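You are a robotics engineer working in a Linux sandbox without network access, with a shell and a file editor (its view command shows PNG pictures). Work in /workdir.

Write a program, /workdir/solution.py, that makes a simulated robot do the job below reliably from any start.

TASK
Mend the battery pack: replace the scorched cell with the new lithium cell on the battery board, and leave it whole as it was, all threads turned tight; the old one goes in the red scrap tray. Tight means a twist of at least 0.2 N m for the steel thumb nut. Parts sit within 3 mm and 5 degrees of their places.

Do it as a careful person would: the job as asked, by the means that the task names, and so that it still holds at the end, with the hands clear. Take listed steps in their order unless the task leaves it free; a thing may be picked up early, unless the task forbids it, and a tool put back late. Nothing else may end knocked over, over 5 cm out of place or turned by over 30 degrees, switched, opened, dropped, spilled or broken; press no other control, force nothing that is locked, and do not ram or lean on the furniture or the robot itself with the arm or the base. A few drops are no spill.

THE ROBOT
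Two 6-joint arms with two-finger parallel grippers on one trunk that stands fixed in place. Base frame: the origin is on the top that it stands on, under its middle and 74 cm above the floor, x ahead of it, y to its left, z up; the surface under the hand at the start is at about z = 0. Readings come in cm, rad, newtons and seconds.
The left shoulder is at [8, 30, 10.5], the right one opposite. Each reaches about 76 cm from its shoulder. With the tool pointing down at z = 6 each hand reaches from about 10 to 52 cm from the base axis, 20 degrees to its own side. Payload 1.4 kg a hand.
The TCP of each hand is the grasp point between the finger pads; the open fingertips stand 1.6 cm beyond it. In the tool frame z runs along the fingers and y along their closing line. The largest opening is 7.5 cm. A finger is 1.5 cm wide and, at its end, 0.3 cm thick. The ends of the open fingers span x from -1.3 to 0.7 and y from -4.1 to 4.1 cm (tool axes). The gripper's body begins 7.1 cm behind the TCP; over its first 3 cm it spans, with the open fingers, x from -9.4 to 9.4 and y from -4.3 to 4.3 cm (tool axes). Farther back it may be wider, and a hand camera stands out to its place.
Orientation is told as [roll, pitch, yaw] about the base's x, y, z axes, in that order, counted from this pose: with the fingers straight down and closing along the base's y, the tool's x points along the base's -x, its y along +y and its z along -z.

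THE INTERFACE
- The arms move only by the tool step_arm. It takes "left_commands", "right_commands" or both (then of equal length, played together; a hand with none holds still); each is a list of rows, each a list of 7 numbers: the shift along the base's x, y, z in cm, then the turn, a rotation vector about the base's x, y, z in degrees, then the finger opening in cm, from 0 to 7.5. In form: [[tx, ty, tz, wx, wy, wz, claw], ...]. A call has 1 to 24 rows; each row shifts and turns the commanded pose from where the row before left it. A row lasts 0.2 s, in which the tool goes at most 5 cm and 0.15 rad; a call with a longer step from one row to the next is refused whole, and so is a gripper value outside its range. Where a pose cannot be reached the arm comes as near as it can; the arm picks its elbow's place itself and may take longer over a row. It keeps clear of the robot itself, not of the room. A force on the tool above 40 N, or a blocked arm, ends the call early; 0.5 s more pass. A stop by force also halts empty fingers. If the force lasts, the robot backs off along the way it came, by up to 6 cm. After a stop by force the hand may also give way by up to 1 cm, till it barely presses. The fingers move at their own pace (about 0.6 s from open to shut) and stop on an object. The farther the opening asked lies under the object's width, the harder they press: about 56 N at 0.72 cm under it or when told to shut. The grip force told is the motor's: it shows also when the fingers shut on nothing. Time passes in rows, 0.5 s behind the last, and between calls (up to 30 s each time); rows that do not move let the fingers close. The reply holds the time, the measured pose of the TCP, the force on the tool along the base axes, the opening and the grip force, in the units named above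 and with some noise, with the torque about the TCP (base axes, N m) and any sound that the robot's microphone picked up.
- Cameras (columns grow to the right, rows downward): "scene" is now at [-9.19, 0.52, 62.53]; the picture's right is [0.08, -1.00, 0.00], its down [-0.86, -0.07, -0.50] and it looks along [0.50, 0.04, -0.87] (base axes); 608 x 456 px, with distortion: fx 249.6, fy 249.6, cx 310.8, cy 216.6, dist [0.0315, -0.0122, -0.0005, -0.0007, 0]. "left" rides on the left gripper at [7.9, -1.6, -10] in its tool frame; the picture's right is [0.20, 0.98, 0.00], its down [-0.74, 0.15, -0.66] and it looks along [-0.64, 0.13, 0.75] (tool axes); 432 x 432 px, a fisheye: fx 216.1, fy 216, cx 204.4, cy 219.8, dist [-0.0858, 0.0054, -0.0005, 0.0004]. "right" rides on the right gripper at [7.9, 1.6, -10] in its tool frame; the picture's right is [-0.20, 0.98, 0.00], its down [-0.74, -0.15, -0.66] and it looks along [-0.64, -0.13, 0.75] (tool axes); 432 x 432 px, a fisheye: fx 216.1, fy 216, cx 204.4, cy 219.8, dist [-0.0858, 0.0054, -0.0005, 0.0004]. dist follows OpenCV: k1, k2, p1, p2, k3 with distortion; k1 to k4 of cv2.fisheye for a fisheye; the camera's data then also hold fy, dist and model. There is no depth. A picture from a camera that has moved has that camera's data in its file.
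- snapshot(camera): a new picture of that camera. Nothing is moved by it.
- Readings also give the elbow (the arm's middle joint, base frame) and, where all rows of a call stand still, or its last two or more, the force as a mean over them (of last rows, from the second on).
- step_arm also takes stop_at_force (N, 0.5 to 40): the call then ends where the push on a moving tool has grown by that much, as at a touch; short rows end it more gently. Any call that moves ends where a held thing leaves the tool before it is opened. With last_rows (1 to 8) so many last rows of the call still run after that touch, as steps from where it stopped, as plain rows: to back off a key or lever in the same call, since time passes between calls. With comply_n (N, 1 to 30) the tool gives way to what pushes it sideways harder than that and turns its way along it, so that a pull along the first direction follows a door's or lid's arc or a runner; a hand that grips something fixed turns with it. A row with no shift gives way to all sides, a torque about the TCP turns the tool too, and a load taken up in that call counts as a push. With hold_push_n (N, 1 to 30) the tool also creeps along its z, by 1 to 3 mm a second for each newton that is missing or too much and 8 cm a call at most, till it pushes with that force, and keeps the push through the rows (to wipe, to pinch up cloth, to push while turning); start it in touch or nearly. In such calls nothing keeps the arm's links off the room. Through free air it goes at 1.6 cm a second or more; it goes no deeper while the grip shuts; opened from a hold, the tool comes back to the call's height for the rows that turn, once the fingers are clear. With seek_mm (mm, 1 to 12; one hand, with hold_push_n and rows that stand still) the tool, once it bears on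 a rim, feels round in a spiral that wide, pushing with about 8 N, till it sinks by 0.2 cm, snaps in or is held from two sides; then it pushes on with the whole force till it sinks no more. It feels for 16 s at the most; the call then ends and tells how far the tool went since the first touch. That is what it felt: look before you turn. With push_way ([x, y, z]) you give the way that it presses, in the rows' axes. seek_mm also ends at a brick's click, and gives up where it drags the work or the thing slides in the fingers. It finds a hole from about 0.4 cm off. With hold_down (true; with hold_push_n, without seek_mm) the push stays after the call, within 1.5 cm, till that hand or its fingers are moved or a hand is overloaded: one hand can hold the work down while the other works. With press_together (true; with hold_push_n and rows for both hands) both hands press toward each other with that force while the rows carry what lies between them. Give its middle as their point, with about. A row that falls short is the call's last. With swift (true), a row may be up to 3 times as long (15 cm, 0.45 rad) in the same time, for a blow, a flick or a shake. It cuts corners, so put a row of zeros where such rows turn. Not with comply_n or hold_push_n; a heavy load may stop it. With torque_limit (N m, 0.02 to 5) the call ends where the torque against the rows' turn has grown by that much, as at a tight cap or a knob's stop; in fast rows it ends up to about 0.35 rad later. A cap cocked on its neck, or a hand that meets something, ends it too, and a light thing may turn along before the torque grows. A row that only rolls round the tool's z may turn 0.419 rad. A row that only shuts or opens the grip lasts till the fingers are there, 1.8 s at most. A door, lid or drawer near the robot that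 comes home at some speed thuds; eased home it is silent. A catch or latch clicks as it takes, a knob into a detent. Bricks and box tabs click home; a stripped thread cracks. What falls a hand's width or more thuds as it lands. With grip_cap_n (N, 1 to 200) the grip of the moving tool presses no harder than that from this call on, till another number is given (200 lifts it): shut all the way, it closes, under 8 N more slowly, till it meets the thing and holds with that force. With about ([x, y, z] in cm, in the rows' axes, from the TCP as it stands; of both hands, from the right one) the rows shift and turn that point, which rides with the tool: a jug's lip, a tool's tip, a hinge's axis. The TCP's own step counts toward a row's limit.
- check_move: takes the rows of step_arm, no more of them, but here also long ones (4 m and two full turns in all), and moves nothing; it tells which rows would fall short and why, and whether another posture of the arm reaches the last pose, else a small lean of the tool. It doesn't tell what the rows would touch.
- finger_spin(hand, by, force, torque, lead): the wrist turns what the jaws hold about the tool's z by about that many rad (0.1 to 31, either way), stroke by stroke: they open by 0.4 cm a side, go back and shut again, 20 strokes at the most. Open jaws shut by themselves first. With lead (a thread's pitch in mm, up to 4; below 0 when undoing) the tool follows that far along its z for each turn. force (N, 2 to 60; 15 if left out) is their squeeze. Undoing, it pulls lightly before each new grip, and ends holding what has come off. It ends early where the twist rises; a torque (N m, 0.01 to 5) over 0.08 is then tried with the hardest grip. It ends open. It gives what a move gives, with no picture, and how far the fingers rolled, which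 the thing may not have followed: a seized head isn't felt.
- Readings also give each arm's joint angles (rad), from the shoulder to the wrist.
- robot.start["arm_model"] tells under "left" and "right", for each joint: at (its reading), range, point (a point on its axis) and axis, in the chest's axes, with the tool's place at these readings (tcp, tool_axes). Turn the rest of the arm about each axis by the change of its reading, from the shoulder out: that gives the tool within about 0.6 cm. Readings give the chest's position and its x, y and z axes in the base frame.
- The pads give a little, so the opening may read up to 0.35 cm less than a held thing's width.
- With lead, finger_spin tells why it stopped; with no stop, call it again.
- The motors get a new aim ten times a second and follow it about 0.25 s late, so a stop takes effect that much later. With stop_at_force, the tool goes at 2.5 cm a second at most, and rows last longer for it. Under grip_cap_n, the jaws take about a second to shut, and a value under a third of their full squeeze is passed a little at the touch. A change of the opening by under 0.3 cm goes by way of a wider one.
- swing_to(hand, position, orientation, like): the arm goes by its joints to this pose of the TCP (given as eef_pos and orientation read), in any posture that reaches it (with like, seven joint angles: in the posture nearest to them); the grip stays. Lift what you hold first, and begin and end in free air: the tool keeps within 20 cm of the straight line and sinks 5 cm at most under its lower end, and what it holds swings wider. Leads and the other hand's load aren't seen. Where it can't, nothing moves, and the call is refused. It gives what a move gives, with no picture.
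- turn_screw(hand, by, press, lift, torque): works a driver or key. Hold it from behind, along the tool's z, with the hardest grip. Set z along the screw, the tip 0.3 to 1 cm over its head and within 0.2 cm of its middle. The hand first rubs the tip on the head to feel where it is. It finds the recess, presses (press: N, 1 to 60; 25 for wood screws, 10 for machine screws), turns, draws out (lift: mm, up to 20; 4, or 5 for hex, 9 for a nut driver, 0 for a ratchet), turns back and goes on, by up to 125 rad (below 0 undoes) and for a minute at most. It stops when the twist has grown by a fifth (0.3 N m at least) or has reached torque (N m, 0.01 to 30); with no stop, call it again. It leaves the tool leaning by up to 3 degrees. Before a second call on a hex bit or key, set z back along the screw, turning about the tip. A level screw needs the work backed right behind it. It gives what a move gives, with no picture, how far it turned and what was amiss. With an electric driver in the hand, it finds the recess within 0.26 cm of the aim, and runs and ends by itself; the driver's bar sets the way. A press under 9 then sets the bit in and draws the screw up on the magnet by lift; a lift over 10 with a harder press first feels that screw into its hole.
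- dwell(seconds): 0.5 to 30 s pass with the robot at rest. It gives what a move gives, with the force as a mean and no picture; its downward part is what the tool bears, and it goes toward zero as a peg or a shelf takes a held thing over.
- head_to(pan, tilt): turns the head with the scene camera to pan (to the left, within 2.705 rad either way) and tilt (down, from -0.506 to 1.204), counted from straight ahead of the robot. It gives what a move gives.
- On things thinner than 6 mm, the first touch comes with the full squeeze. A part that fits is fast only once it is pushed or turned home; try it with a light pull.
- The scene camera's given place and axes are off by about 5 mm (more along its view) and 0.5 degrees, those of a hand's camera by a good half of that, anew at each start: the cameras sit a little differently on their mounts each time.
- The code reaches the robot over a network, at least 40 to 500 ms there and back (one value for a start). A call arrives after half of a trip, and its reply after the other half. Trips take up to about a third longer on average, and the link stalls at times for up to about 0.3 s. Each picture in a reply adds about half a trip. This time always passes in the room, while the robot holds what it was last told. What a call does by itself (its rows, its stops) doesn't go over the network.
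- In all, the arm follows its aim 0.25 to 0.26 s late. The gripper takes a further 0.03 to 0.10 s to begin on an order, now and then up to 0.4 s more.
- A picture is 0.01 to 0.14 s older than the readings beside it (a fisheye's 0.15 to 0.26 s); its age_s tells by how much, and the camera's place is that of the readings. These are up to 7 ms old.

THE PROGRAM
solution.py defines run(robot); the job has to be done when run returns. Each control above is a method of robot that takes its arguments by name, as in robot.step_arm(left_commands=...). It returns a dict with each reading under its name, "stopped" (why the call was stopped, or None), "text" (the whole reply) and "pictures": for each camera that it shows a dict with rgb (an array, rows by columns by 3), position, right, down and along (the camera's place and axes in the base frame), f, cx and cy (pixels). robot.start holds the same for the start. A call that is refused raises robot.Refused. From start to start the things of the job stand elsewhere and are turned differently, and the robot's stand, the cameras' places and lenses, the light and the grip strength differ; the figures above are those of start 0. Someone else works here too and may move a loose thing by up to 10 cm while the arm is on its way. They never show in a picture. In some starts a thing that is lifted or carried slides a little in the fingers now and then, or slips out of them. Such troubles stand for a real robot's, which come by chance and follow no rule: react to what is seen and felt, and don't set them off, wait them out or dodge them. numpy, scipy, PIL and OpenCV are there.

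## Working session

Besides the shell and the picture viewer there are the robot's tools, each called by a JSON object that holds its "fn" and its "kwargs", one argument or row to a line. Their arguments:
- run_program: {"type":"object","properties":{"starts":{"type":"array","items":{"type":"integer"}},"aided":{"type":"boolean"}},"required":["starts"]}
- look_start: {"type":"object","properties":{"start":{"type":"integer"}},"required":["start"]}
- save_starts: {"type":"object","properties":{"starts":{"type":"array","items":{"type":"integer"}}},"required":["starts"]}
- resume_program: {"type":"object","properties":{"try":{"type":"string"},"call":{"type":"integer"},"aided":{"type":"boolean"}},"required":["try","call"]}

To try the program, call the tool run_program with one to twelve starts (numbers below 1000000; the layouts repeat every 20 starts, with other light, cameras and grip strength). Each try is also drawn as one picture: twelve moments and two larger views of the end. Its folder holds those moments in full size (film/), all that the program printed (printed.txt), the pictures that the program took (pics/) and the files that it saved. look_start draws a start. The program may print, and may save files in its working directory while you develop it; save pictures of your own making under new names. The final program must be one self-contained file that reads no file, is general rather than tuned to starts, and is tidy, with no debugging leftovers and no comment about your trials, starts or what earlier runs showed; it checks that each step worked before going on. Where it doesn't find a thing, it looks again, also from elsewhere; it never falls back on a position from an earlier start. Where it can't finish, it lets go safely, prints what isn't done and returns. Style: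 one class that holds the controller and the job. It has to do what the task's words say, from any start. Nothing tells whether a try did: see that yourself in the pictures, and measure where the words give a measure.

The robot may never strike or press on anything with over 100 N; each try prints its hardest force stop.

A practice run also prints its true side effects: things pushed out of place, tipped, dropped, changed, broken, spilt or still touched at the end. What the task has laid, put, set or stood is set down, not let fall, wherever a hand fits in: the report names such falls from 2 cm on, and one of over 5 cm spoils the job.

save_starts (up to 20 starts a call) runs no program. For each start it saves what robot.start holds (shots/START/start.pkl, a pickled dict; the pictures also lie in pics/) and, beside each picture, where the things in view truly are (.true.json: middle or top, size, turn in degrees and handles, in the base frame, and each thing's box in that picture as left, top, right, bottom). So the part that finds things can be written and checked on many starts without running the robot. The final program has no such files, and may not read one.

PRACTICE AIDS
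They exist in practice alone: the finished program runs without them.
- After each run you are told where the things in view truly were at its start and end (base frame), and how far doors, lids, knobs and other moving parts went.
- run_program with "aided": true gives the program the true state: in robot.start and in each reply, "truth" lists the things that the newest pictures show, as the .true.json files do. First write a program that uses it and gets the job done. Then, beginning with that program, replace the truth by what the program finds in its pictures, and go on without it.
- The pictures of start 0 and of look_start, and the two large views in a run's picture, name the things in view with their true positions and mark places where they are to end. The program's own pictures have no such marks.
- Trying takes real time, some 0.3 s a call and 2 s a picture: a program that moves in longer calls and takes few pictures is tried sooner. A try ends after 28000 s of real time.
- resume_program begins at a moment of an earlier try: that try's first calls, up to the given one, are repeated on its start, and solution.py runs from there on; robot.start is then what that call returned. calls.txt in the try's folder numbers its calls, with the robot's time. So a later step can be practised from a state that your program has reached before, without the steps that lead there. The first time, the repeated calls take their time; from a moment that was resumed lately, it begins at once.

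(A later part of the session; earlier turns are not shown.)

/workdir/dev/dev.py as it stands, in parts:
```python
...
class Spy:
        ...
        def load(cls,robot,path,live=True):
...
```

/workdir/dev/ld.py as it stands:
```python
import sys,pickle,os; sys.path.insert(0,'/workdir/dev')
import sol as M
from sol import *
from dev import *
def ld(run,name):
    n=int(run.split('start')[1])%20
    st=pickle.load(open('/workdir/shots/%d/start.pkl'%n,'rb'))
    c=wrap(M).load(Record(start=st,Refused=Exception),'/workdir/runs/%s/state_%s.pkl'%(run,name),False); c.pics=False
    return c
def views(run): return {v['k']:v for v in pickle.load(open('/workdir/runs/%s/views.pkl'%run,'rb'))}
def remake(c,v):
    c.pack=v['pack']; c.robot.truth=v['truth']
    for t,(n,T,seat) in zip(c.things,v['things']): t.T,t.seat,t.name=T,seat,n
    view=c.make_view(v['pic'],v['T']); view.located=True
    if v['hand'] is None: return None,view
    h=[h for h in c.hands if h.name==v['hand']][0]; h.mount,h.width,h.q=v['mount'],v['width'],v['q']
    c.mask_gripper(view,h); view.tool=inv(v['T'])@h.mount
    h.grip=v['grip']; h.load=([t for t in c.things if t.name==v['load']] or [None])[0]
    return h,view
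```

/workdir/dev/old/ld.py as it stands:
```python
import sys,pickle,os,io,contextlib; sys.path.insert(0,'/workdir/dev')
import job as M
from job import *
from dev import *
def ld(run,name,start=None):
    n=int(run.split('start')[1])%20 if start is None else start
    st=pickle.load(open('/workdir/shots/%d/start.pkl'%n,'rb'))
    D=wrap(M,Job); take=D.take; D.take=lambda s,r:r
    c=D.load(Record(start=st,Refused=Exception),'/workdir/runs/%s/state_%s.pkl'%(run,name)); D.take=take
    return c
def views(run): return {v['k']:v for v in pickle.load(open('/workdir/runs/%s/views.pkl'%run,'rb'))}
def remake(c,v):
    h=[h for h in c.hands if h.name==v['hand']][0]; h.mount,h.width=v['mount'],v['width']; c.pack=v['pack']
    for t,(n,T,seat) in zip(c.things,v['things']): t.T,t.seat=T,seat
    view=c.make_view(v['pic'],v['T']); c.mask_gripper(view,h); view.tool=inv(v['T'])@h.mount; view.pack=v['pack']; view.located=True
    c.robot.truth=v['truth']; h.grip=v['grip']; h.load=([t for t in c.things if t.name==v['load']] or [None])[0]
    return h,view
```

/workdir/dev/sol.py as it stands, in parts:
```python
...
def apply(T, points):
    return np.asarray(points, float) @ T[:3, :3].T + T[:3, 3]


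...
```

```bash
cd /workdir/dev; cat > t17.py <<'E'
from ld import *
import re,collections
O=pickle.load(open('/workdir/runs/018_start0/checks.pkl','rb'))
print(collections.Counter(re.sub(r'[\d.]+','#',t)[:170] for _,_,_,t in O).most_common(8))
def feats(n,T,pt): 
    return norm(apply(T,pt)[:2]-[6,30 if n=='left' else -30])
bad=np.array(["robot's body" in t for *_,t in O]); print(bad.sum())
best=[]
for x in np.arange(4,16,1.):
  for z in np.arange(-18,-5,1.):
    d=np.array([feats(n,T,[x,0,z]) for n,T,q,t in O])
    th=np.sort(d[bad])[int(.93*bad.sum())]; best.append((((d<=th)&~bad).sum(),th,x,z))
print(sorted(best)[:5])
_,th,x,z=min(best)
rows=[(round(feats(n,T,[x,0,z]),1),b,n[0],apply(T,[x,0,z])[2].round(0),np.round(q,1).tolist(),round(norm(T[:2,3]-[6,30 if n=='left' else -30]))) for (n,T,q,t),b in zip(O,bad)]
for r in sorted(rows):
    if r[1] and r[0]>th-2 or not r[1] and r[0]<th: print(r)
E
python t17.py
```

```text
[('every row is in reach', 394), ("left hand would fall short: row # (row #: the arm would meet the robot's body; short by # cm and # rad; no clear posture reaches the last pose from here; it does with the", 15), ("right hand would fall short: row # (row #: the arm would meet the robot's body; short by # cm and # rad; no clear posture reaches the last pose from here; it does with th", 13), ("left hand would fall short: row # (row #: the arm would meet the robot's body; short by # cm and # rad; no clear posture reaches the last pose from here)", 12), ("right hand would fall short: row # (row #: the arm would meet the robot's body; short by # cm and # rad; no clear posture reaches the last pose from here)", 10), ("right hand would fall short: row # (row #: the arm would meet the robot's body; short by # cm and # rad; another posture of the arm reaches the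 last pose)", 4), ('right hand would fall short: row # (row #: joint # at its end (# is at the shoulder); short by # cm and # rad; another posture of the arm reaches the last pose)', 1), ('left hand would fall short: row # (row #: joint # at its end (# is at the shoulder); short by # cm and # rad; another posture of the arm reaches the last pose)', 1)]
54
[(np.int64(222), np.float64(22.480315947536262), np.float64(13.0), np.float64(-6.0)), (np.int64(223), np.float64(22.450672735119642), np.float64(13.0), np.float64(-7.0)), (np.int64(223), np.float64(22.66167459708064), np.float64(14.0), np.float64(-7.0)), (np.int64(223), np.float64(22.76781295998081), np.float64(15.0), np.float64(-7.0)), (np.int64(224), np.float64(22.56686949516967), np.float64(13.0), np.float64(-8.0))]
(np.float64(0.6), np.False_, 'r', np.float64(18.0), [-0.9, -0.4, 2.2, 1.4, 1.6, -0.0], 13)
(np.float64(1.9), np.False_, 'l', np.float64(12.0), [-0.6, -0.8, 2.3, 1.2, 1.6, 0.1], 13)
(np.float64(3.1), np.False_, 'l', np.float64(17.0), [0.4, -0.7, 2.2, 1.4, 1.6, 0.0], 11)
(np.float64(3.3), np.False_, 'r', np.float64(13.0), [1.4, -0.5, 2.3, 1.1, 1.5, -0.2], 16)
(np.float64(3.4), np.False_, 'l', np.float64(15.0), [1.3, 0.0, 2.2, 1.2, 1.6, -0.1], 14)
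(np.float64(3.5), np.False_, 'l', np.float64(9.0), [1.2, -1.1, 2.4, 1.2, 2.1, 0.6], 12)
(np.float64(3.6), np.False_, 'r', np.float64(10.0), [0.3, -1.1, 2.3, 1.4, 2.2, 0.7], 10)
(np.float64(3.7), np.False_, 'r', np.float64(18.0), [-0.3, -0.6, 2.2, 1.4, 1.5, -0.2], 11)
(np.float64(3.8), np.False_, 'r', np.float64(16.0), [1.2, -0.5, 2.3, 1.3, 1.6, 0.2], 11)
(np.float64(4.1), np.False_, 'l', np.float64(12.0), [0.3, -0.5, 2.3, 1.1, 1.6, 0.3], 14)
(np.float64(4.2), np.False_, 'r', np.float64(13.0), [0.2, -0.7, 2.3, 1.3, 1.6, 0.2], 11)
(np.float64(4.8), np.False_, 'r', np.float64(16.0), [1.0, -0.5, 2.1, 1.2, 1.6, 0.2], 18)
(np.float64(4.9), np.False_, 'l', np.float64(11.0), [-0.2, -0.3, 2.4, 1.1, 1.6, 0.2], 15)
(np.float64(5.1), np.False_, 'l', np.float64(9.0), [-0.6, -0.6, 2.4, 1.0, 1.7, 0.3], 17)
(np.float64(5.2), np.False_, 'r', np.float64(12.0), [0.6, -0.3, 2.3, 1.1, 1.6, 0.2], 16)
(np.float64(5.2), np.False_, 'r', np.float64(15.0), [-0.1, -0.3, 2.2, 1.2, 1.6, -0.3], 15)
(np.float64(5.3), np.False_, 'l', np.float64(17.0), [0.8, -0.6, 2.2, 1.4, 1.5, -0.3], 12)
(np.float64(5.4), np.False_, 'r', np.float64(15.0), [-0.4, -0.5, 2.3, 1.3, 1.6, 0.3], 10)
(np.float64(5.5), np.False_, 'l', np.float64(11.0), [-0.6, -0.4, 2.3, 1.0, 1.6, 0.2], 18)
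(np.float64(5.9), np.False_, 'l', np.float64(11.0), [0.9, -0.9, 2.3, 1.1, 1.1, -0.5], 17)
(np.float64(5.9), np.False_, 'r', np.float64(12.0), [-0.5, -0.9, 2.4, 1.3, 1.8, 0.5], 11)
(np.float64(6.3), np.False_, 'l', np.float64(10.0), [0.7, -0.9, 2.5, 1.3, 1.8, 0.5], 10)
(np.float64(6.3), np.False_, 'r', np.float64(21.0), [-0.4, -0.2, 1.9, 1.4, 1.6, -0.2], 18)
(np.float64(6.4), np.False_, 'l', np.float64(19.0), [-0.2, -0.4, 2.1, 1.4, 1.6, 0.4], 14)
(np.float64(6.5), np.False_, 'l', np.float64(12.0), [0.5, -0.9, 2.4, 1.3, 1.8, 0.5], 10)
(np.float64(6.5), np.False_, 'l', np.float64(16.0), [0.5, -0.1, 2.3, 1.3, 1.5, 0.3], 12)
(np.float64(6.8), np.False_, 'l', np.float64(15.0), [0.1, -0.6, 2.1, 1.2, 1.8, 0.4], 17)
(np.float64(7.1), np.False_, 'r', np.float64(20.0), [1.1, 0.0, 2.0, 1.4, 1.6, -0.2], 17)
(np.float64(7.2), np.False_, 'l', np.float64(14.0), [0.8, -0.4, 2.1, 1.0, 1.6, 0.1], 21)
(np.float64(7.2), np.False_, 'r', np.float64(6.0), [0.0, -0.4, 2.4, 0.7, 1.6, 0.2], 21)
(np.float64(7.3), np.False_, 'l', np.float64(16.0), [0.1, -0.7, 2.2, 1.4, 1.8, 0.6], 12)
(np.float64(7.3), np.False_, 'r', np.float64(17.0), [1.0, 0.1, 2.1, 1.3, 1.5, 0.2], 16)
(np.float64(7.4), np.False_, 'r', np.float64(13.0), [-0.6, -0.2, 2.2, 1.1, 1.6, 0.3], 18)
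(np.float64(7.6), np.False_, 'l', np.float64(15.0), [-0.8, -0.1, 2.3, 1.2, 1.5, 0.4], 13)
(np.float64(7.6), np.False_, 'l', np.float64(15.0), [0.9, -0.5, 2.1, 1.2, 1.7, 0.4], 18)
(np.float64(7.7), np.False_, 'l', np.float64(10.0), [-0.5, -0.4, 2.3, 0.9, 1.6, 0.2], 21)
(np.float64(8.0), np.False_, 'l', np.float64(7.0), [-0.4, -0.4, 2.4, 0.7, 1.6, 0.0], 22)
(np.float64(8.0), np.False_, 'l', np.float64(11.0), [0.9, -0.0, 2.1, 1.0, 1.6, 0.0], 21)
(np.float64(8.0), np.False_, 'l', np.float64(12.0), [1.0, -0.3, 2.2, 1.0, 1.5, -0.2], 21)
(np.float64(8.5), np.False_, 'l', np.float64(12.0), [0.3, -0.2, 2.1, 1.0, 1.6, 0.0], 23)
(np.float64(8.5), np.False_, 'l', np.float64(19.0), [0.2, -0.4, 2.1, 1.4, 1.6, 0.5], 14)
(np.float64(8.9), np.False_, 'l', np.float64(13.0), [-0.9, -0.3, 2.2, 1.1, 1.5, -0.5], 18)
(np.float64(8.9), np.False_, 'r', np.float64(16.0), [1.0, -0.4, 2.1, 1.2, 1.5, -0.5], 18)
(np.float64(9.0), np.False_, 'r', np.float64(11.0), [0.5, -0.4, 2.2, 0.9, 1.6, 0.0], 23)
(np.float64(9.1), np.False_, 'l', np.float64(20.0), [-0.7, -0.5, 2.0, 1.5, 1.7, 0.6], 13)
(np.float64(9.2), np.False_, 'l', np.float64(1.0), [0.3, -0.7, 2.6, 1.3, 2.7, 1.6], 16)
(np.float64(9.4), np.False_, 'r', np.float64(12.0), [0.9, -0.1, 2.4, 1.1, 1.7, -0.5], 12)
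(np.float64(9.4), np.False_, 'r', np.float64(12.0), [1.0, -0.1, 2.1, 1.0, 1.5, -0.1], 23)
(np.float64(9.4), np.False_, 'r', np.float64(13.0), [-0.1, 0.2, 2.1, 1.2, 1.6, -0.2], 19)
(np.float64(9.5), np.False_, 'r', np.float64(14.0), [-0.9, 0.2, 2.0, 1.2, 1.5, 0.2], 19)
(np.float64(9.6), np.False_, 'l', np.float64(4.0), [0.1, -0.8, 2.5, 1.1, 2.3, 1.1], 16)
(np.float64(9.9), np.False_, 'r', np.float64(12.0), [0.8, -0.3, 2.2, 0.9, 1.5, -0.2], 23)
(np.float64(9.9), np.False_, 'r', np.float64(13.0), [1.1, -0.2, 2.1, 1.1, 1.6, 0.4], 21)
(np.float64(10.0), np.False_, 'r', np.float64(6.0), [0.2, -0.8, 2.6, 1.1, 1.9, 0.9], 12)
(np.float64(10.0), np.False_, 'r', np.float64(10.0), [-0.3, -0.3, 2.3, 1.0, 1.5, -0.5], 18)
(np.float64(10.1), np.False_, 'l', np.float64(12.0), [-0.6, -0.4, 2.4, 1.2, 1.6, -0.6], 13)
(np.float64(10.1), np.False_, 'r', np.float64(3.0), [1.6, -0.9, 2.6, 1.0, 2.6, 1.0], 18)
(np.float64(10.2), np.False_, 'r', np.float64(12.0), [-0.5, -0.2, 2.3, 1.1, 1.6, 0.5], 17)
(np.float64(10.3), np.False_, 'r', np.float64(3.0), [1.3, -0.7, 2.6, 0.5, 1.6, 0.0], 24)
(np.float64(10.3), np.False_, 'r', np.float64(6.0), [0.3, -0.4, 2.4, 0.8, 1.4, -0.4], 21)
(np.float64(10.4), np.False_, 'r', np.float64(7.0), [-0.6, -0.6, 2.5, 1.0, 1.4, -0.8], 13)
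(np.float64(10.4), np.False_, 'r', np.float64(7.0), [0.5, -0.4, 2.4, 0.8, 1.4, -0.4], 22)
(np.float64(10.5), np.False_, 'l', np.float64(10.0), [0.8, -0.3, 2.4, 1.0, 1.6, -0.6], 14)
(np.float64(10.5), np.False_, 'l', np.float64(15.0), [1.3, -0.0, 2.0, 1.2, 1.6, 0.2], 23)
(np.float64(10.6), np.False_, 'l', np.float64(7.0), [0.3, -0.1, 2.2, 0.8, 1.6, 0.1], 25)
(np.float64(10.7), np.False_, 'r', np.float64(17.0), [-0.7, -0.1, 2.2, 1.3, 1.4, 0.5], 15)
(np.float64(10.8), np.False_, 'r', np.float64(19.0), [1.2, -0.2, 1.9, 1.3, 1.5, -0.4], 21)
(np.float64(10.9), np.False_, 'r', np.float64(11.0), [0.9, -0.7, 2.3, 1.1, 2.2, 0.8], 19)
(np.float64(11.2), np.False_, 'l', np.float64(19.0), [0.4, -0.3, 2.0, 1.3, 1.5, -0.6], 19)
(np.float64(11.3), np.False_, 'l', np.float64(14.0), [1.2, 0.2, 2.1, 1.2, 1.5, 0.3], 19)
(np.float64(11.3), np.False_, 'r', np.float64(14.0), [0.7, -0.6, 2.4, 1.3, 1.5, -0.8], 11)
(np.float64(11.4), np.False_, 'r', np.float64(6.0), [1.0, -0.2, 2.3, 0.6, 1.5, -0.1], 25)
(np.float64(11.5), np.False_, 'r', np.float64(17.0), [-0.7, 0.1, 1.8, 1.3, 1.6, -0.0], 24)
(np.float64(11.6), np.False_, 'l', np.float64(11.0), [0.8, -0.7, 2.3, 1.3, 1.2, -1.0], 13)
(np.float64(11.8), np.False_, 'r', np.float64(9.0), [0.2, -0.7, 2.4, 0.8, 1.1, -0.5], 23)
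(np.float64(11.9), np.False_, 'r', np.float64(9.0), [0.3, -0.6, 2.5, 1.1, 1.4, -0.9], 13)
(np.float64(12.0), np.False_, 'r', np.float64(10.0), [1.0, -0.0, 2.1, 0.9, 1.5, -0.3], 25)
(np.float64(12.0), np.False_, 'r', np.float64(15.0), [0.6, -0.3, 2.0, 1.1, 1.7, 0.4], 24)
(np.float64(12.0), np.False_, 'r', np.float64(21.0), [-0.1, -0.2, 2.1, 1.4, 1.4, 0.6], 14)
(np.float64(12.1), np.False_, 'l', np.float64(7.0), [-0.8, -0.1, 2.3, 0.8, 1.6, 0.5], 21)
(np.float64(12.1), np.False_, 'r', np.float64(13.0), [-0.2, -0.7, 2.3, 1.4, 1.4, -1.0], 11)
(np.float64(12.3), np.False_, 'r', np.float64(4.0), [-0.4, -0.7, 2.5, 0.8, 2.2, 0.8], 21)
(np.float64(12.3), np.False_, 'r', np.float64(17.0), [0.5, -0.3, 2.0, 1.3, 1.7, 0.6], 20)
(np.float64(12.5), np.False_, 'r', np.float64(12.0), [-0.2, -0.5, 2.3, 1.2, 1.8, 0.9], 15)
(np.float64(12.6), np.False_, 'r', np.float64(9.0), [0.9, -0.2, 2.2, 0.8, 1.5, -0.3], 26)
(np.float64(12.7), np.False_, 'l', np.float64(14.0), [-0.1, -0.3, 2.3, 1.2, 1.6, 0.7], 17)
(np.float64(12.7), np.False_, 'r', np.float64(5.0), [0.2, -0.4, 2.4, 0.7, 1.3, -0.7], 21)
(np.float64(12.7), np.False_, 'r', np.float64(13.0), [-0.6, -0.4, 2.2, 1.1, 1.5, -0.7], 17)
(np.float64(13.0), np.False_, 'r', np.float64(17.0), [0.4, -0.1, 1.9, 1.2, 1.5, -0.4], 24)
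(np.float64(13.1), np.False_, 'r', np.float64(13.0), [-0.2, -0.6, 2.2, 1.3, 1.9, 1.0], 15)
(np.float64(13.2), np.False_, 'l', np.float64(10.0), [-0.3, -0.2, 2.2, 1.0, 1.4, -0.5], 23)
(np.float64(13.3), np.False_, 'r', np.float64(3.0), [0.5, -0.9, 2.7, 0.4, 2.2, 0.4], 23)
(np.float64(13.4), np.False_, 'l', np.float64(11.0), [0.0, -0.2, 2.1, 0.8, 1.6, 0.1], 28)
(np.float64(13.5), np.False_, 'r', np.float64(8.0), [0.9, -0.2, 2.3, 0.9, 1.4, -0.5], 23)
(np.float64(13.7), np.False_, 'l', np.float64(6.0), [1.3, -0.2, 2.3, 0.7, 1.7, 0.3], 26)
(np.float64(13.7), np.False_, 'l', np.float64(13.0), [-0.7, 0.0, 2.0, 1.1, 1.6, -0.5], 23)
(np.float64(13.7), np.False_, 'r', np.float64(5.0), [1.1, -0.7, 2.5, 0.8, 2.6, 0.9], 21)
(np.float64(13.7), np.False_, 'r', np.float64(6.0), [-0.2, -0.6, 2.4, 0.5, 1.7, 0.1], 27)
(np.float64(13.8), np.False_, 'l', np.float64(15.0), [1.0, 0.1, 1.8, 1.2, 1.6, 0.2], 26)
(np.float64(13.8), np.False_, 'l', np.float64(17.0), [0.5, -0.4, 2.1, 1.3, 1.7, 0.8], 17)
(np.float64(13.8), np.False_, 'r', np.float64(15.0), [-0.8, -0.4, 2.3, 1.3, 1.6, 0.8], 15)
(np.float64(14.0), np.False_, 'l', np.float64(12.0), [0.9, -0.6, 2.3, 1.3, 1.9, 1.2], 14)
(np.float64(14.1), np.False_, 'r', np.float64(-1.0), [1.0, -0.9, 2.9, 0.1, 1.8, 0.1], 25)
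(np.float64(14.2), np.False_, 'l', np.float64(11.0), [0.8, -0.3, 2.2, 1.0, 1.8, 0.6], 23)
(np.float64(14.2), np.False_, 'l', np.float64(15.0), [0.3, -0.6, 2.3, 1.4, 1.3, -1.1], 12)
(np.float64(14.3), np.False_, 'l', np.float64(4.0), [0.3, -0.9, 2.7, 0.3, 1.1, -0.2], 25)
(np.float64(14.3), np.False_, 'r', np.float64(8.0), [-0.0, -0.0, 2.1, 0.8, 1.7, 0.3], 27)
(np.float64(14.3), np.False_, 'r', np.float64(14.0), [0.5, -0.3, 2.0, 1.1, 1.4, -0.5], 25)
(np.float64(14.4), np.False_, 'l', np.float64(6.0), [-0.6, -0.4, 2.4, 0.9, 1.9, 0.9], 19)
(np.float64(14.5), np.False_, 'l', np.float64(-1.0), [1.9, -0.4, 2.6, 1.1, 2.7, 1.8], 19)
(np.float64(14.6), np.False_, 'l', np.float64(9.0), [-0.8, -0.2, 2.2, 0.8, 1.4, -0.5], 26)
(np.float64(14.6), np.False_, 'r', np.float64(12.0), [1.1, 0.3, 2.0, 1.1, 1.5, 0.4], 23)
(np.float64(14.6), np.False_, 'r', np.float64(19.0), [0.4, -0.3, 2.0, 1.4, 1.4, -0.9], 18)
(np.float64(14.7), np.False_, 'l', np.float64(20.0), [0.2, -0.4, 2.0, 1.5, 1.4, -0.9], 16)
(np.float64(14.7), np.False_, 'r', np.float64(8.0), [1.3, -0.0, 2.2, 0.9, 1.5, -0.5], 25)
(np.float64(14.8), np.False_, 'l', np.float64(7.0), [0.6, -0.1, 2.2, 0.7, 1.5, -0.1], 29)
(np.float64(14.8), np.False_, 'l', np.float64(8.0), [1.3, -0.0, 2.2, 0.8, 1.5, -0.5], 25)
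(np.float64(14.9), np.False_, 'l', np.float64(8.0), [0.5, -0.5, 2.5, 1.0, 1.7, 1.0], 14)
(np.float64(14.9), np.False_, 'r', np.float64(6.0), [0.4, -0.8, 2.6, 0.5, 2.3, 0.4], 25)
(np.float64(14.9), np.False_, 'r', np.float64(8.0), [0.7, -0.1, 2.2, 0.7, 1.7, 0.3], 28)
(np.float64(15.0), np.False_, 'l', np.float64(14.0), [1.1, -0.4, 2.2, 1.2, 1.7, 0.9], 17)
(np.float64(15.0), np.False_, 'r', np.float64(6.0), [-0.8, -0.5, 2.5, 1.0, 1.8, 1.1], 14)
(np.float64(15.1), np.False_, 'r', np.float64(-3.0), [0.1, -0.2, 2.5, 1.2, 2.6, 2.0], 18)
(np.float64(15.1), np.False_, 'r', np.float64(11.0), [0.3, -0.0, 2.0, 1.0, 1.5, -0.4], 26)
(np.float64(15.2), np.False_, 'r', np.float64(13.0), [0.3, -0.4, 2.2, 1.2, 1.4, -1.0], 17)
(np.float64(15.3), np.False_, 'r', np.float64(12.0), [0.1, -0.6, 2.2, 1.3, 2.0, 1.2], 15)
(np.float64(15.4), np.False_, 'r', np.float64(2.0), [0.1, -0.5, 2.5, 0.9, 0.8, -1.2], 20)
(np.float64(15.4), np.False_, 'r', np.float64(18.0), [0.8, -0.3, 2.0, 1.3, 1.7, 0.9], 19)
(np.float64(15.5), np.False_, 'l', np.float64(12.0), [0.6, -0.1, 2.1, 1.1, 1.5, -0.7], 23)
(np.float64(15.6), np.False_, 'r', np.float64(8.0), [0.4, -0.6, 2.4, 1.2, 1.2, -1.3], 14)
(np.float64(15.7), np.False_, 'r', np.float64(11.0), [0.8, -0.4, 2.2, 1.1, 1.9, 1.0], 20)
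(np.float64(15.9), np.False_, 'r', np.float64(10.0), [0.2, -0.3, 2.2, 1.0, 1.9, 0.9], 22)
(np.float64(16.0), np.False_, 'l', np.float64(16.0), [0.8, -0.2, 2.0, 1.2, 1.4, -0.8], 22)
(np.float64(16.1), np.False_, 'l', np.float64(17.0), [1.5, 0.1, 1.8, 1.3, 1.6, -0.4], 26)
(np.float64(16.1), np.False_, 'r', np.float64(14.0), [-0.1, -0.2, 2.4, 1.1, 1.8, -0.8], 14)
(np.float64(16.3), np.False_, 'l', np.float64(6.0), [1.1, -0.1, 2.3, 0.8, 1.7, 0.7], 24)
(np.float64(16.3), np.False_, 'l', np.float64(22.0), [-0.7, -0.2, 2.1, 1.5, 1.3, 0.8], 15)
(np.float64(16.4), np.False_, 'l', np.float64(8.0), [0.7, -0.4, 2.5, 1.0, 1.7, 1.1], 16)
(np.float64(16.4), np.False_, 'r', np.float64(3.0), [-0.9, -0.4, 2.4, 1.4, 0.8, -2.0], 15)
(np.float64(16.6), np.False_, 'r', np.float64(-2.0), [1.6, -0.3, 2.5, 1.1, 2.7, 1.8], 20)
(np.float64(16.8), np.False_, 'l', np.float64(2.0), [-0.2, -0.4, 2.5, 0.7, 0.9, -0.9], 24)
(np.float64(16.8), np.False_, 'l', np.float64(18.0), [0.6, -0.2, 1.9, 1.3, 1.5, -0.8], 22)
(np.float64(16.8), np.False_, 'r', np.float64(13.0), [-0.3, -0.1, 2.4, 1.0, 1.8, -0.8], 16)
(np.float64(16.8), np.False_, 'r', np.float64(16.0), [-0.3, -0.2, 2.1, 1.3, 1.6, -0.9], 19)
(np.float64(16.8), np.False_, 'r', np.float64(19.0), [-0.1, 0.1, 1.6, 1.3, 1.5, -0.2], 30)
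(np.float64(16.9), np.False_, 'l', np.float64(14.0), [-0.6, -0.3, 2.1, 1.2, 1.8, 0.9], 21)
(np.float64(17.3), np.False_, 'l', np.float64(15.0), [-1.1, 0.3, 1.9, 1.3, 1.4, 0.5], 24)
(np.float64(17.3), np.False_, 'l', np.float64(15.0), [1.0, -0.6, 2.4, 1.3, 1.6, -1.2], 12)
(np.float64(17.3), np.False_, 'l', np.float64(20.0), [0.4, -0.2, 2.2, 1.4, 1.8, -0.9], 16)
(np.float64(17.3), np.False_, 'r', np.float64(13.0), [0.5, -0.3, 2.0, 1.1, 1.9, 0.9], 23)
(np.float64(17.3), np.False_, 'r', np.float64(18.0), [0.6, 0.0, 1.8, 1.3, 1.6, -0.6], 25)
(np.float64(17.5), np.False_, 'l', np.float64(6.0), [-0.0, -0.0, 2.2, 0.8, 1.7, 0.6], 27)
(np.float64(17.5), np.False_, 'r', np.float64(4.0), [-0.1, -0.1, 2.3, 0.7, 1.8, 0.7], 26)
(np.float64(17.6), np.False_, 'l', np.float64(14.0), [-0.3, -0.3, 2.0, 1.2, 1.9, 0.9], 23)
(np.float64(17.6), np.False_, 'r', np.float64(1.0), [-0.3, -0.4, 2.5, 0.6, 2.3, 1.0], 24)
(np.float64(17.6), np.False_, 'r', np.float64(6.0), [-0.4, -0.1, 2.3, 0.8, 1.4, -0.8], 24)
(np.float64(17.8), np.False_, 'r', np.float64(11.0), [-0.4, -0.1, 2.1, 1.0, 1.4, -0.7], 26)
(np.float64(17.9), np.False_, 'l', np.float64(18.0), [-0.7, -0.4, 2.1, 1.3, 1.6, -1.1], 16)
(np.float64(18.0), np.False_, 'l', np.float64(12.0), [-0.2, -0.0, 2.0, 1.0, 1.5, -0.7], 26)
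(np.float64(18.1), np.False_, 'l', np.float64(4.0), [1.5, -0.2, 2.4, 0.7, 1.9, 0.9], 23)
(np.float64(18.1), np.False_, 'r', np.float64(14.0), [0.0, -0.5, 2.2, 1.4, 1.8, 1.4], 14)
(np.float64(18.2), np.False_, 'l', np.float64(6.0), [-0.9, 0.2, 2.0, 0.7, 1.5, -0.2], 32)
(np.float64(18.2), np.False_, 'r', np.float64(5.0), [-0.7, -0.4, 2.4, 0.5, 1.1, -0.6], 28)
(np.float64(18.3), np.False_, 'r', np.float64(4.0), [0.1, -0.4, 2.4, 0.4, 1.9, 0.4], 30)
(np.float64(18.3), np.False_, 'r', np.float64(14.0), [-0.6, -0.5, 2.1, 1.5, 1.2, -1.5], 15)
(np.float64(18.4), np.False_, 'r', np.float64(17.0), [0.9, -0.3, 2.0, 1.3, 1.8, 1.0], 20)
(np.float64(18.5), np.False_, 'l', np.float64(17.0), [0.6, -0.3, 2.4, 1.3, 1.3, 1.0], 15)
(np.float64(18.5), np.False_, 'r', np.float64(4.0), [0.1, -0.4, 2.4, 0.8, 0.8, -1.1], 24)
(np.float64(18.6), np.False_, 'l', np.float64(10.0), [-0.3, -0.4, 2.1, 0.9, 0.9, -0.9], 26)
(np.float64(18.7), np.False_, 'r', np.float64(21.0), [0.6, 0.2, 1.8, 1.4, 1.8, -0.6], 23)
(np.float64(18.8), np.False_, 'l', np.float64(9.0), [1.1, -0.4, 2.4, 1.1, 1.4, -1.3], 16)
(np.float64(18.8), np.False_, 'r', np.float64(9.0), [-0.9, -0.5, 2.4, 1.3, 1.2, -1.6], 14)
(np.float64(18.9), np.False_, 'l', np.float64(10.0), [0.0, -0.4, 2.2, 1.2, 2.0, 1.2], 20)
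(np.float64(19.0), np.False_, 'l', np.float64(9.0), [0.7, -0.1, 2.1, 0.9, 1.9, 0.8], 27)
(np.float64(19.1), np.False_, 'l', np.float64(13.0), [1.2, 0.4, 1.8, 1.2, 1.4, 0.5], 26)
(np.float64(19.2), np.False_, 'r', np.float64(21.0), [0.3, -0.3, 2.2, 1.4, 1.3, 1.1], 16)
(np.float64(19.3), np.False_, 'r', np.float64(9.0), [-0.1, -0.3, 2.4, 1.0, 1.7, 1.2], 18)
(np.float64(19.4), np.False_, 'l', np.float64(-1.0), [0.0, -0.2, 2.4, 1.1, 0.5, -1.7], 23)
(np.float64(19.4), np.False_, 'r', np.float64(-6.0), [0.4, -0.1, 2.6, 0.7, 0.5, -1.6], 23)
(np.float64(19.5), np.False_, 'l', np.float64(14.0), [-0.5, -0.2, 2.0, 1.2, 1.2, -1.0], 24)
(np.float64(19.5), np.False_, 'r', np.float64(8.0), [-0.2, 0.1, 1.9, 0.7, 1.5, -0.1], 34)
(np.float64(19.5), np.False_, 'r', np.float64(14.0), [0.1, -0.0, 1.9, 1.1, 1.5, -0.8], 26)
(np.float64(19.5), np.False_, 'r', np.float64(20.0), [-0.5, -0.3, 2.0, 1.4, 1.6, -1.1], 17)
(np.float64(19.6), np.False_, 'l', np.float64(7.0), [1.0, -0.3, 2.3, 1.0, 1.9, 1.2], 21)
(np.float64(19.6), np.False_, 'r', np.float64(20.0), [0.8, -0.2, 2.0, 1.4, 1.6, -1.0], 20)
(np.float64(19.8), np.False_, 'l', np.float64(13.0), [1.4, -0.3, 2.2, 1.2, 1.4, -1.1], 20)
(np.float64(19.8), np.False_, 'r', np.float64(9.0), [0.8, -0.4, 2.5, 1.0, 1.6, 1.3], 16)
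(np.float64(19.9), np.False_, 'l', np.float64(11.0), [0.1, -0.4, 2.3, 1.1, 1.7, 1.3], 18)
(np.float64(19.9), np.False_, 'l', np.float64(12.0), [0.5, -0.3, 2.3, 1.1, 1.6, -1.1], 18)
(np.float64(19.9), np.False_, 'l', np.float64(13.0), [0.3, -0.4, 2.2, 1.4, 1.2, -1.6], 16)
(np.float64(20.1), np.False_, 'l', np.float64(4.0), [0.2, 0.1, 2.1, 0.6, 1.8, 0.5], 32)
(np.float64(20.1), np.False_, 'r', np.float64(4.0), [-0.2, -0.3, 2.4, 0.9, 1.2, -1.3], 20)
(np.float64(20.2), np.False_, 'l', np.float64(14.0), [0.6, -0.6, 2.3, 1.4, 1.7, 1.6], 13)
(np.float64(20.2), np.False_, 'l', np.float64(19.0), [-0.4, -0.3, 1.9, 1.4, 1.7, 1.2], 19)
(np.float64(20.3), np.False_, 'l', np.float64(14.0), [-0.2, -0.4, 2.2, 1.3, 1.3, -1.4], 18)
(np.float64(20.3), np.False_, 'r', np.float64(5.0), [-0.8, -0.5, 2.5, 1.2, 1.2, -1.8], 14)
(np.float64(20.4), np.False_, 'r', np.float64(15.0), [0.5, 0.4, 1.7, 1.3, 1.7, -0.5], 28)
(np.float64(20.5), np.True_, 'r', np.float64(7.0), [-0.9, -0.5, 2.4, 1.4, 1.2, -2.0], 12)
(np.float64(20.6), np.False_, 'l', np.float64(17.0), [0.9, -0.3, 2.0, 1.3, 1.4, -1.2], 20)
(np.float64(20.7), np.False_, 'l', np.float64(10.0), [1.3, -0.3, 2.2, 1.2, 2.0, 1.3], 20)
(np.float64(20.7), np.False_, 'l', np.float64(12.0), [0.4, -0.3, 2.2, 1.2, 1.3, -1.2], 20)
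(np.float64(20.9), np.False_, 'l', np.float64(14.0), [0.2, -0.0, 2.0, 1.2, 1.6, -0.9], 24)
(np.float64(20.9), np.False_, 'l', np.float64(20.0), [1.3, 0.1, 1.7, 1.4, 1.6, -0.8], 26)
(np.float64(21.0), np.False_, 'r', np.float64(6.0), [0.9, -0.3, 2.2, 0.4, 1.3, -0.3], 34)
(np.float64(21.1), np.False_, 'l', np.float64(8.0), [0.7, -0.5, 2.3, 1.4, 1.2, -1.9], 14)
(np.float64(21.1), np.False_, 'l', np.float64(12.0), [-0.2, -0.1, 2.0, 1.1, 1.4, -0.9], 25)
(np.float64(21.1), np.False_, 'l', np.float64(16.0), [1.5, -0.1, 1.8, 1.2, 1.9, 1.0], 26)
(np.float64(21.1), np.False_, 'r', np.float64(-5.0), [-0.1, -0.1, 2.5, 0.6, 0.5, -1.4], 25)
(np.float64(21.1), np.False_, 'r', np.float64(15.0), [1.4, -0.1, 1.9, 1.2, 1.2, -0.9], 27)
(np.float64(21.2), np.False_, 'r', np.float64(12.0), [0.9, -0.1, 2.2, 1.1, 1.6, 1.1], 21)
(np.float64(21.2), np.False_, 'r', np.float64(13.0), [-0.3, -0.5, 2.3, 1.3, 1.7, 1.6], 14)
(np.float64(21.3), np.False_, 'l', np.float64(10.0), [-0.4, -0.3, 2.3, 1.1, 1.3, -1.3], 20)
(np.float64(21.3), np.False_, 'l', np.float64(14.0), [1.3, -0.3, 2.0, 1.4, 1.2, -1.4], 20)
(np.float64(21.4), np.False_, 'l', np.float64(7.0), [-0.7, -0.5, 2.4, 1.3, 1.2, -1.9], 14)
(np.float64(21.7), np.False_, 'l', np.float64(16.0), [0.8, -0.1, 1.8, 1.2, 1.3, -0.9], 28)
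(np.float64(21.7), np.False_, 'r', np.float64(19.0), [0.7, 0.1, 2.0, 1.3, 1.8, -0.9], 23)
(np.float64(21.8), np.False_, 'l', np.float64(1.0), [0.9, -0.2, 2.3, 0.8, 0.8, -1.3], 26)
(np.float64(21.8), np.False_, 'r', np.float64(8.0), [1.3, -0.2, 2.2, 1.0, 1.3, -1.2], 23)
(np.float64(21.9), np.False_, 'l', np.float64(8.0), [-0.3, 0.1, 2.0, 0.9, 1.5, -0.8], 28)
(np.float64(22.0), np.False_, 'l', np.float64(16.0), [0.3, -0.5, 2.3, 1.3, 1.6, 1.5], 15)
(np.float64(22.0), np.False_, 'r', np.float64(16.0), [0.4, -0.3, 2.1, 1.3, 1.7, 1.4], 19)
(np.float64(22.1), np.False_, 'l', np.float64(15.0), [0.4, -0.2, 2.0, 1.2, 1.8, 1.1], 24)
(np.float64(22.3), np.True_, 'r', np.float64(12.0), [1.0, -0.6, 2.5, 1.2, 1.6, -1.6], 14)
(np.float64(22.4), np.True_, 'l', np.float64(-2.0), [1.7, 0.0, 2.3, 1.1, 2.7, 1.9], 24)
(np.float64(22.5), np.True_, 'l', np.float64(13.0), [1.6, 0.2, 2.1, 1.1, 1.8, -0.9], 23)
(np.float64(22.8), np.True_, 'r', np.float64(-2.0), [1.8, -0.1, 2.4, 0.7, 2.7, 1.4], 27)
(np.float64(27.2), np.True_, 'l', np.float64(10.0), [1.5, 0.1, 1.8, 1.0, 1.9, 1.0], 32)
(np.float64(27.6), np.True_, 'r', np.float64(-2.0), [1.8, 0.2, 2.2, 1.1, 2.3, 2.0], 25)
```

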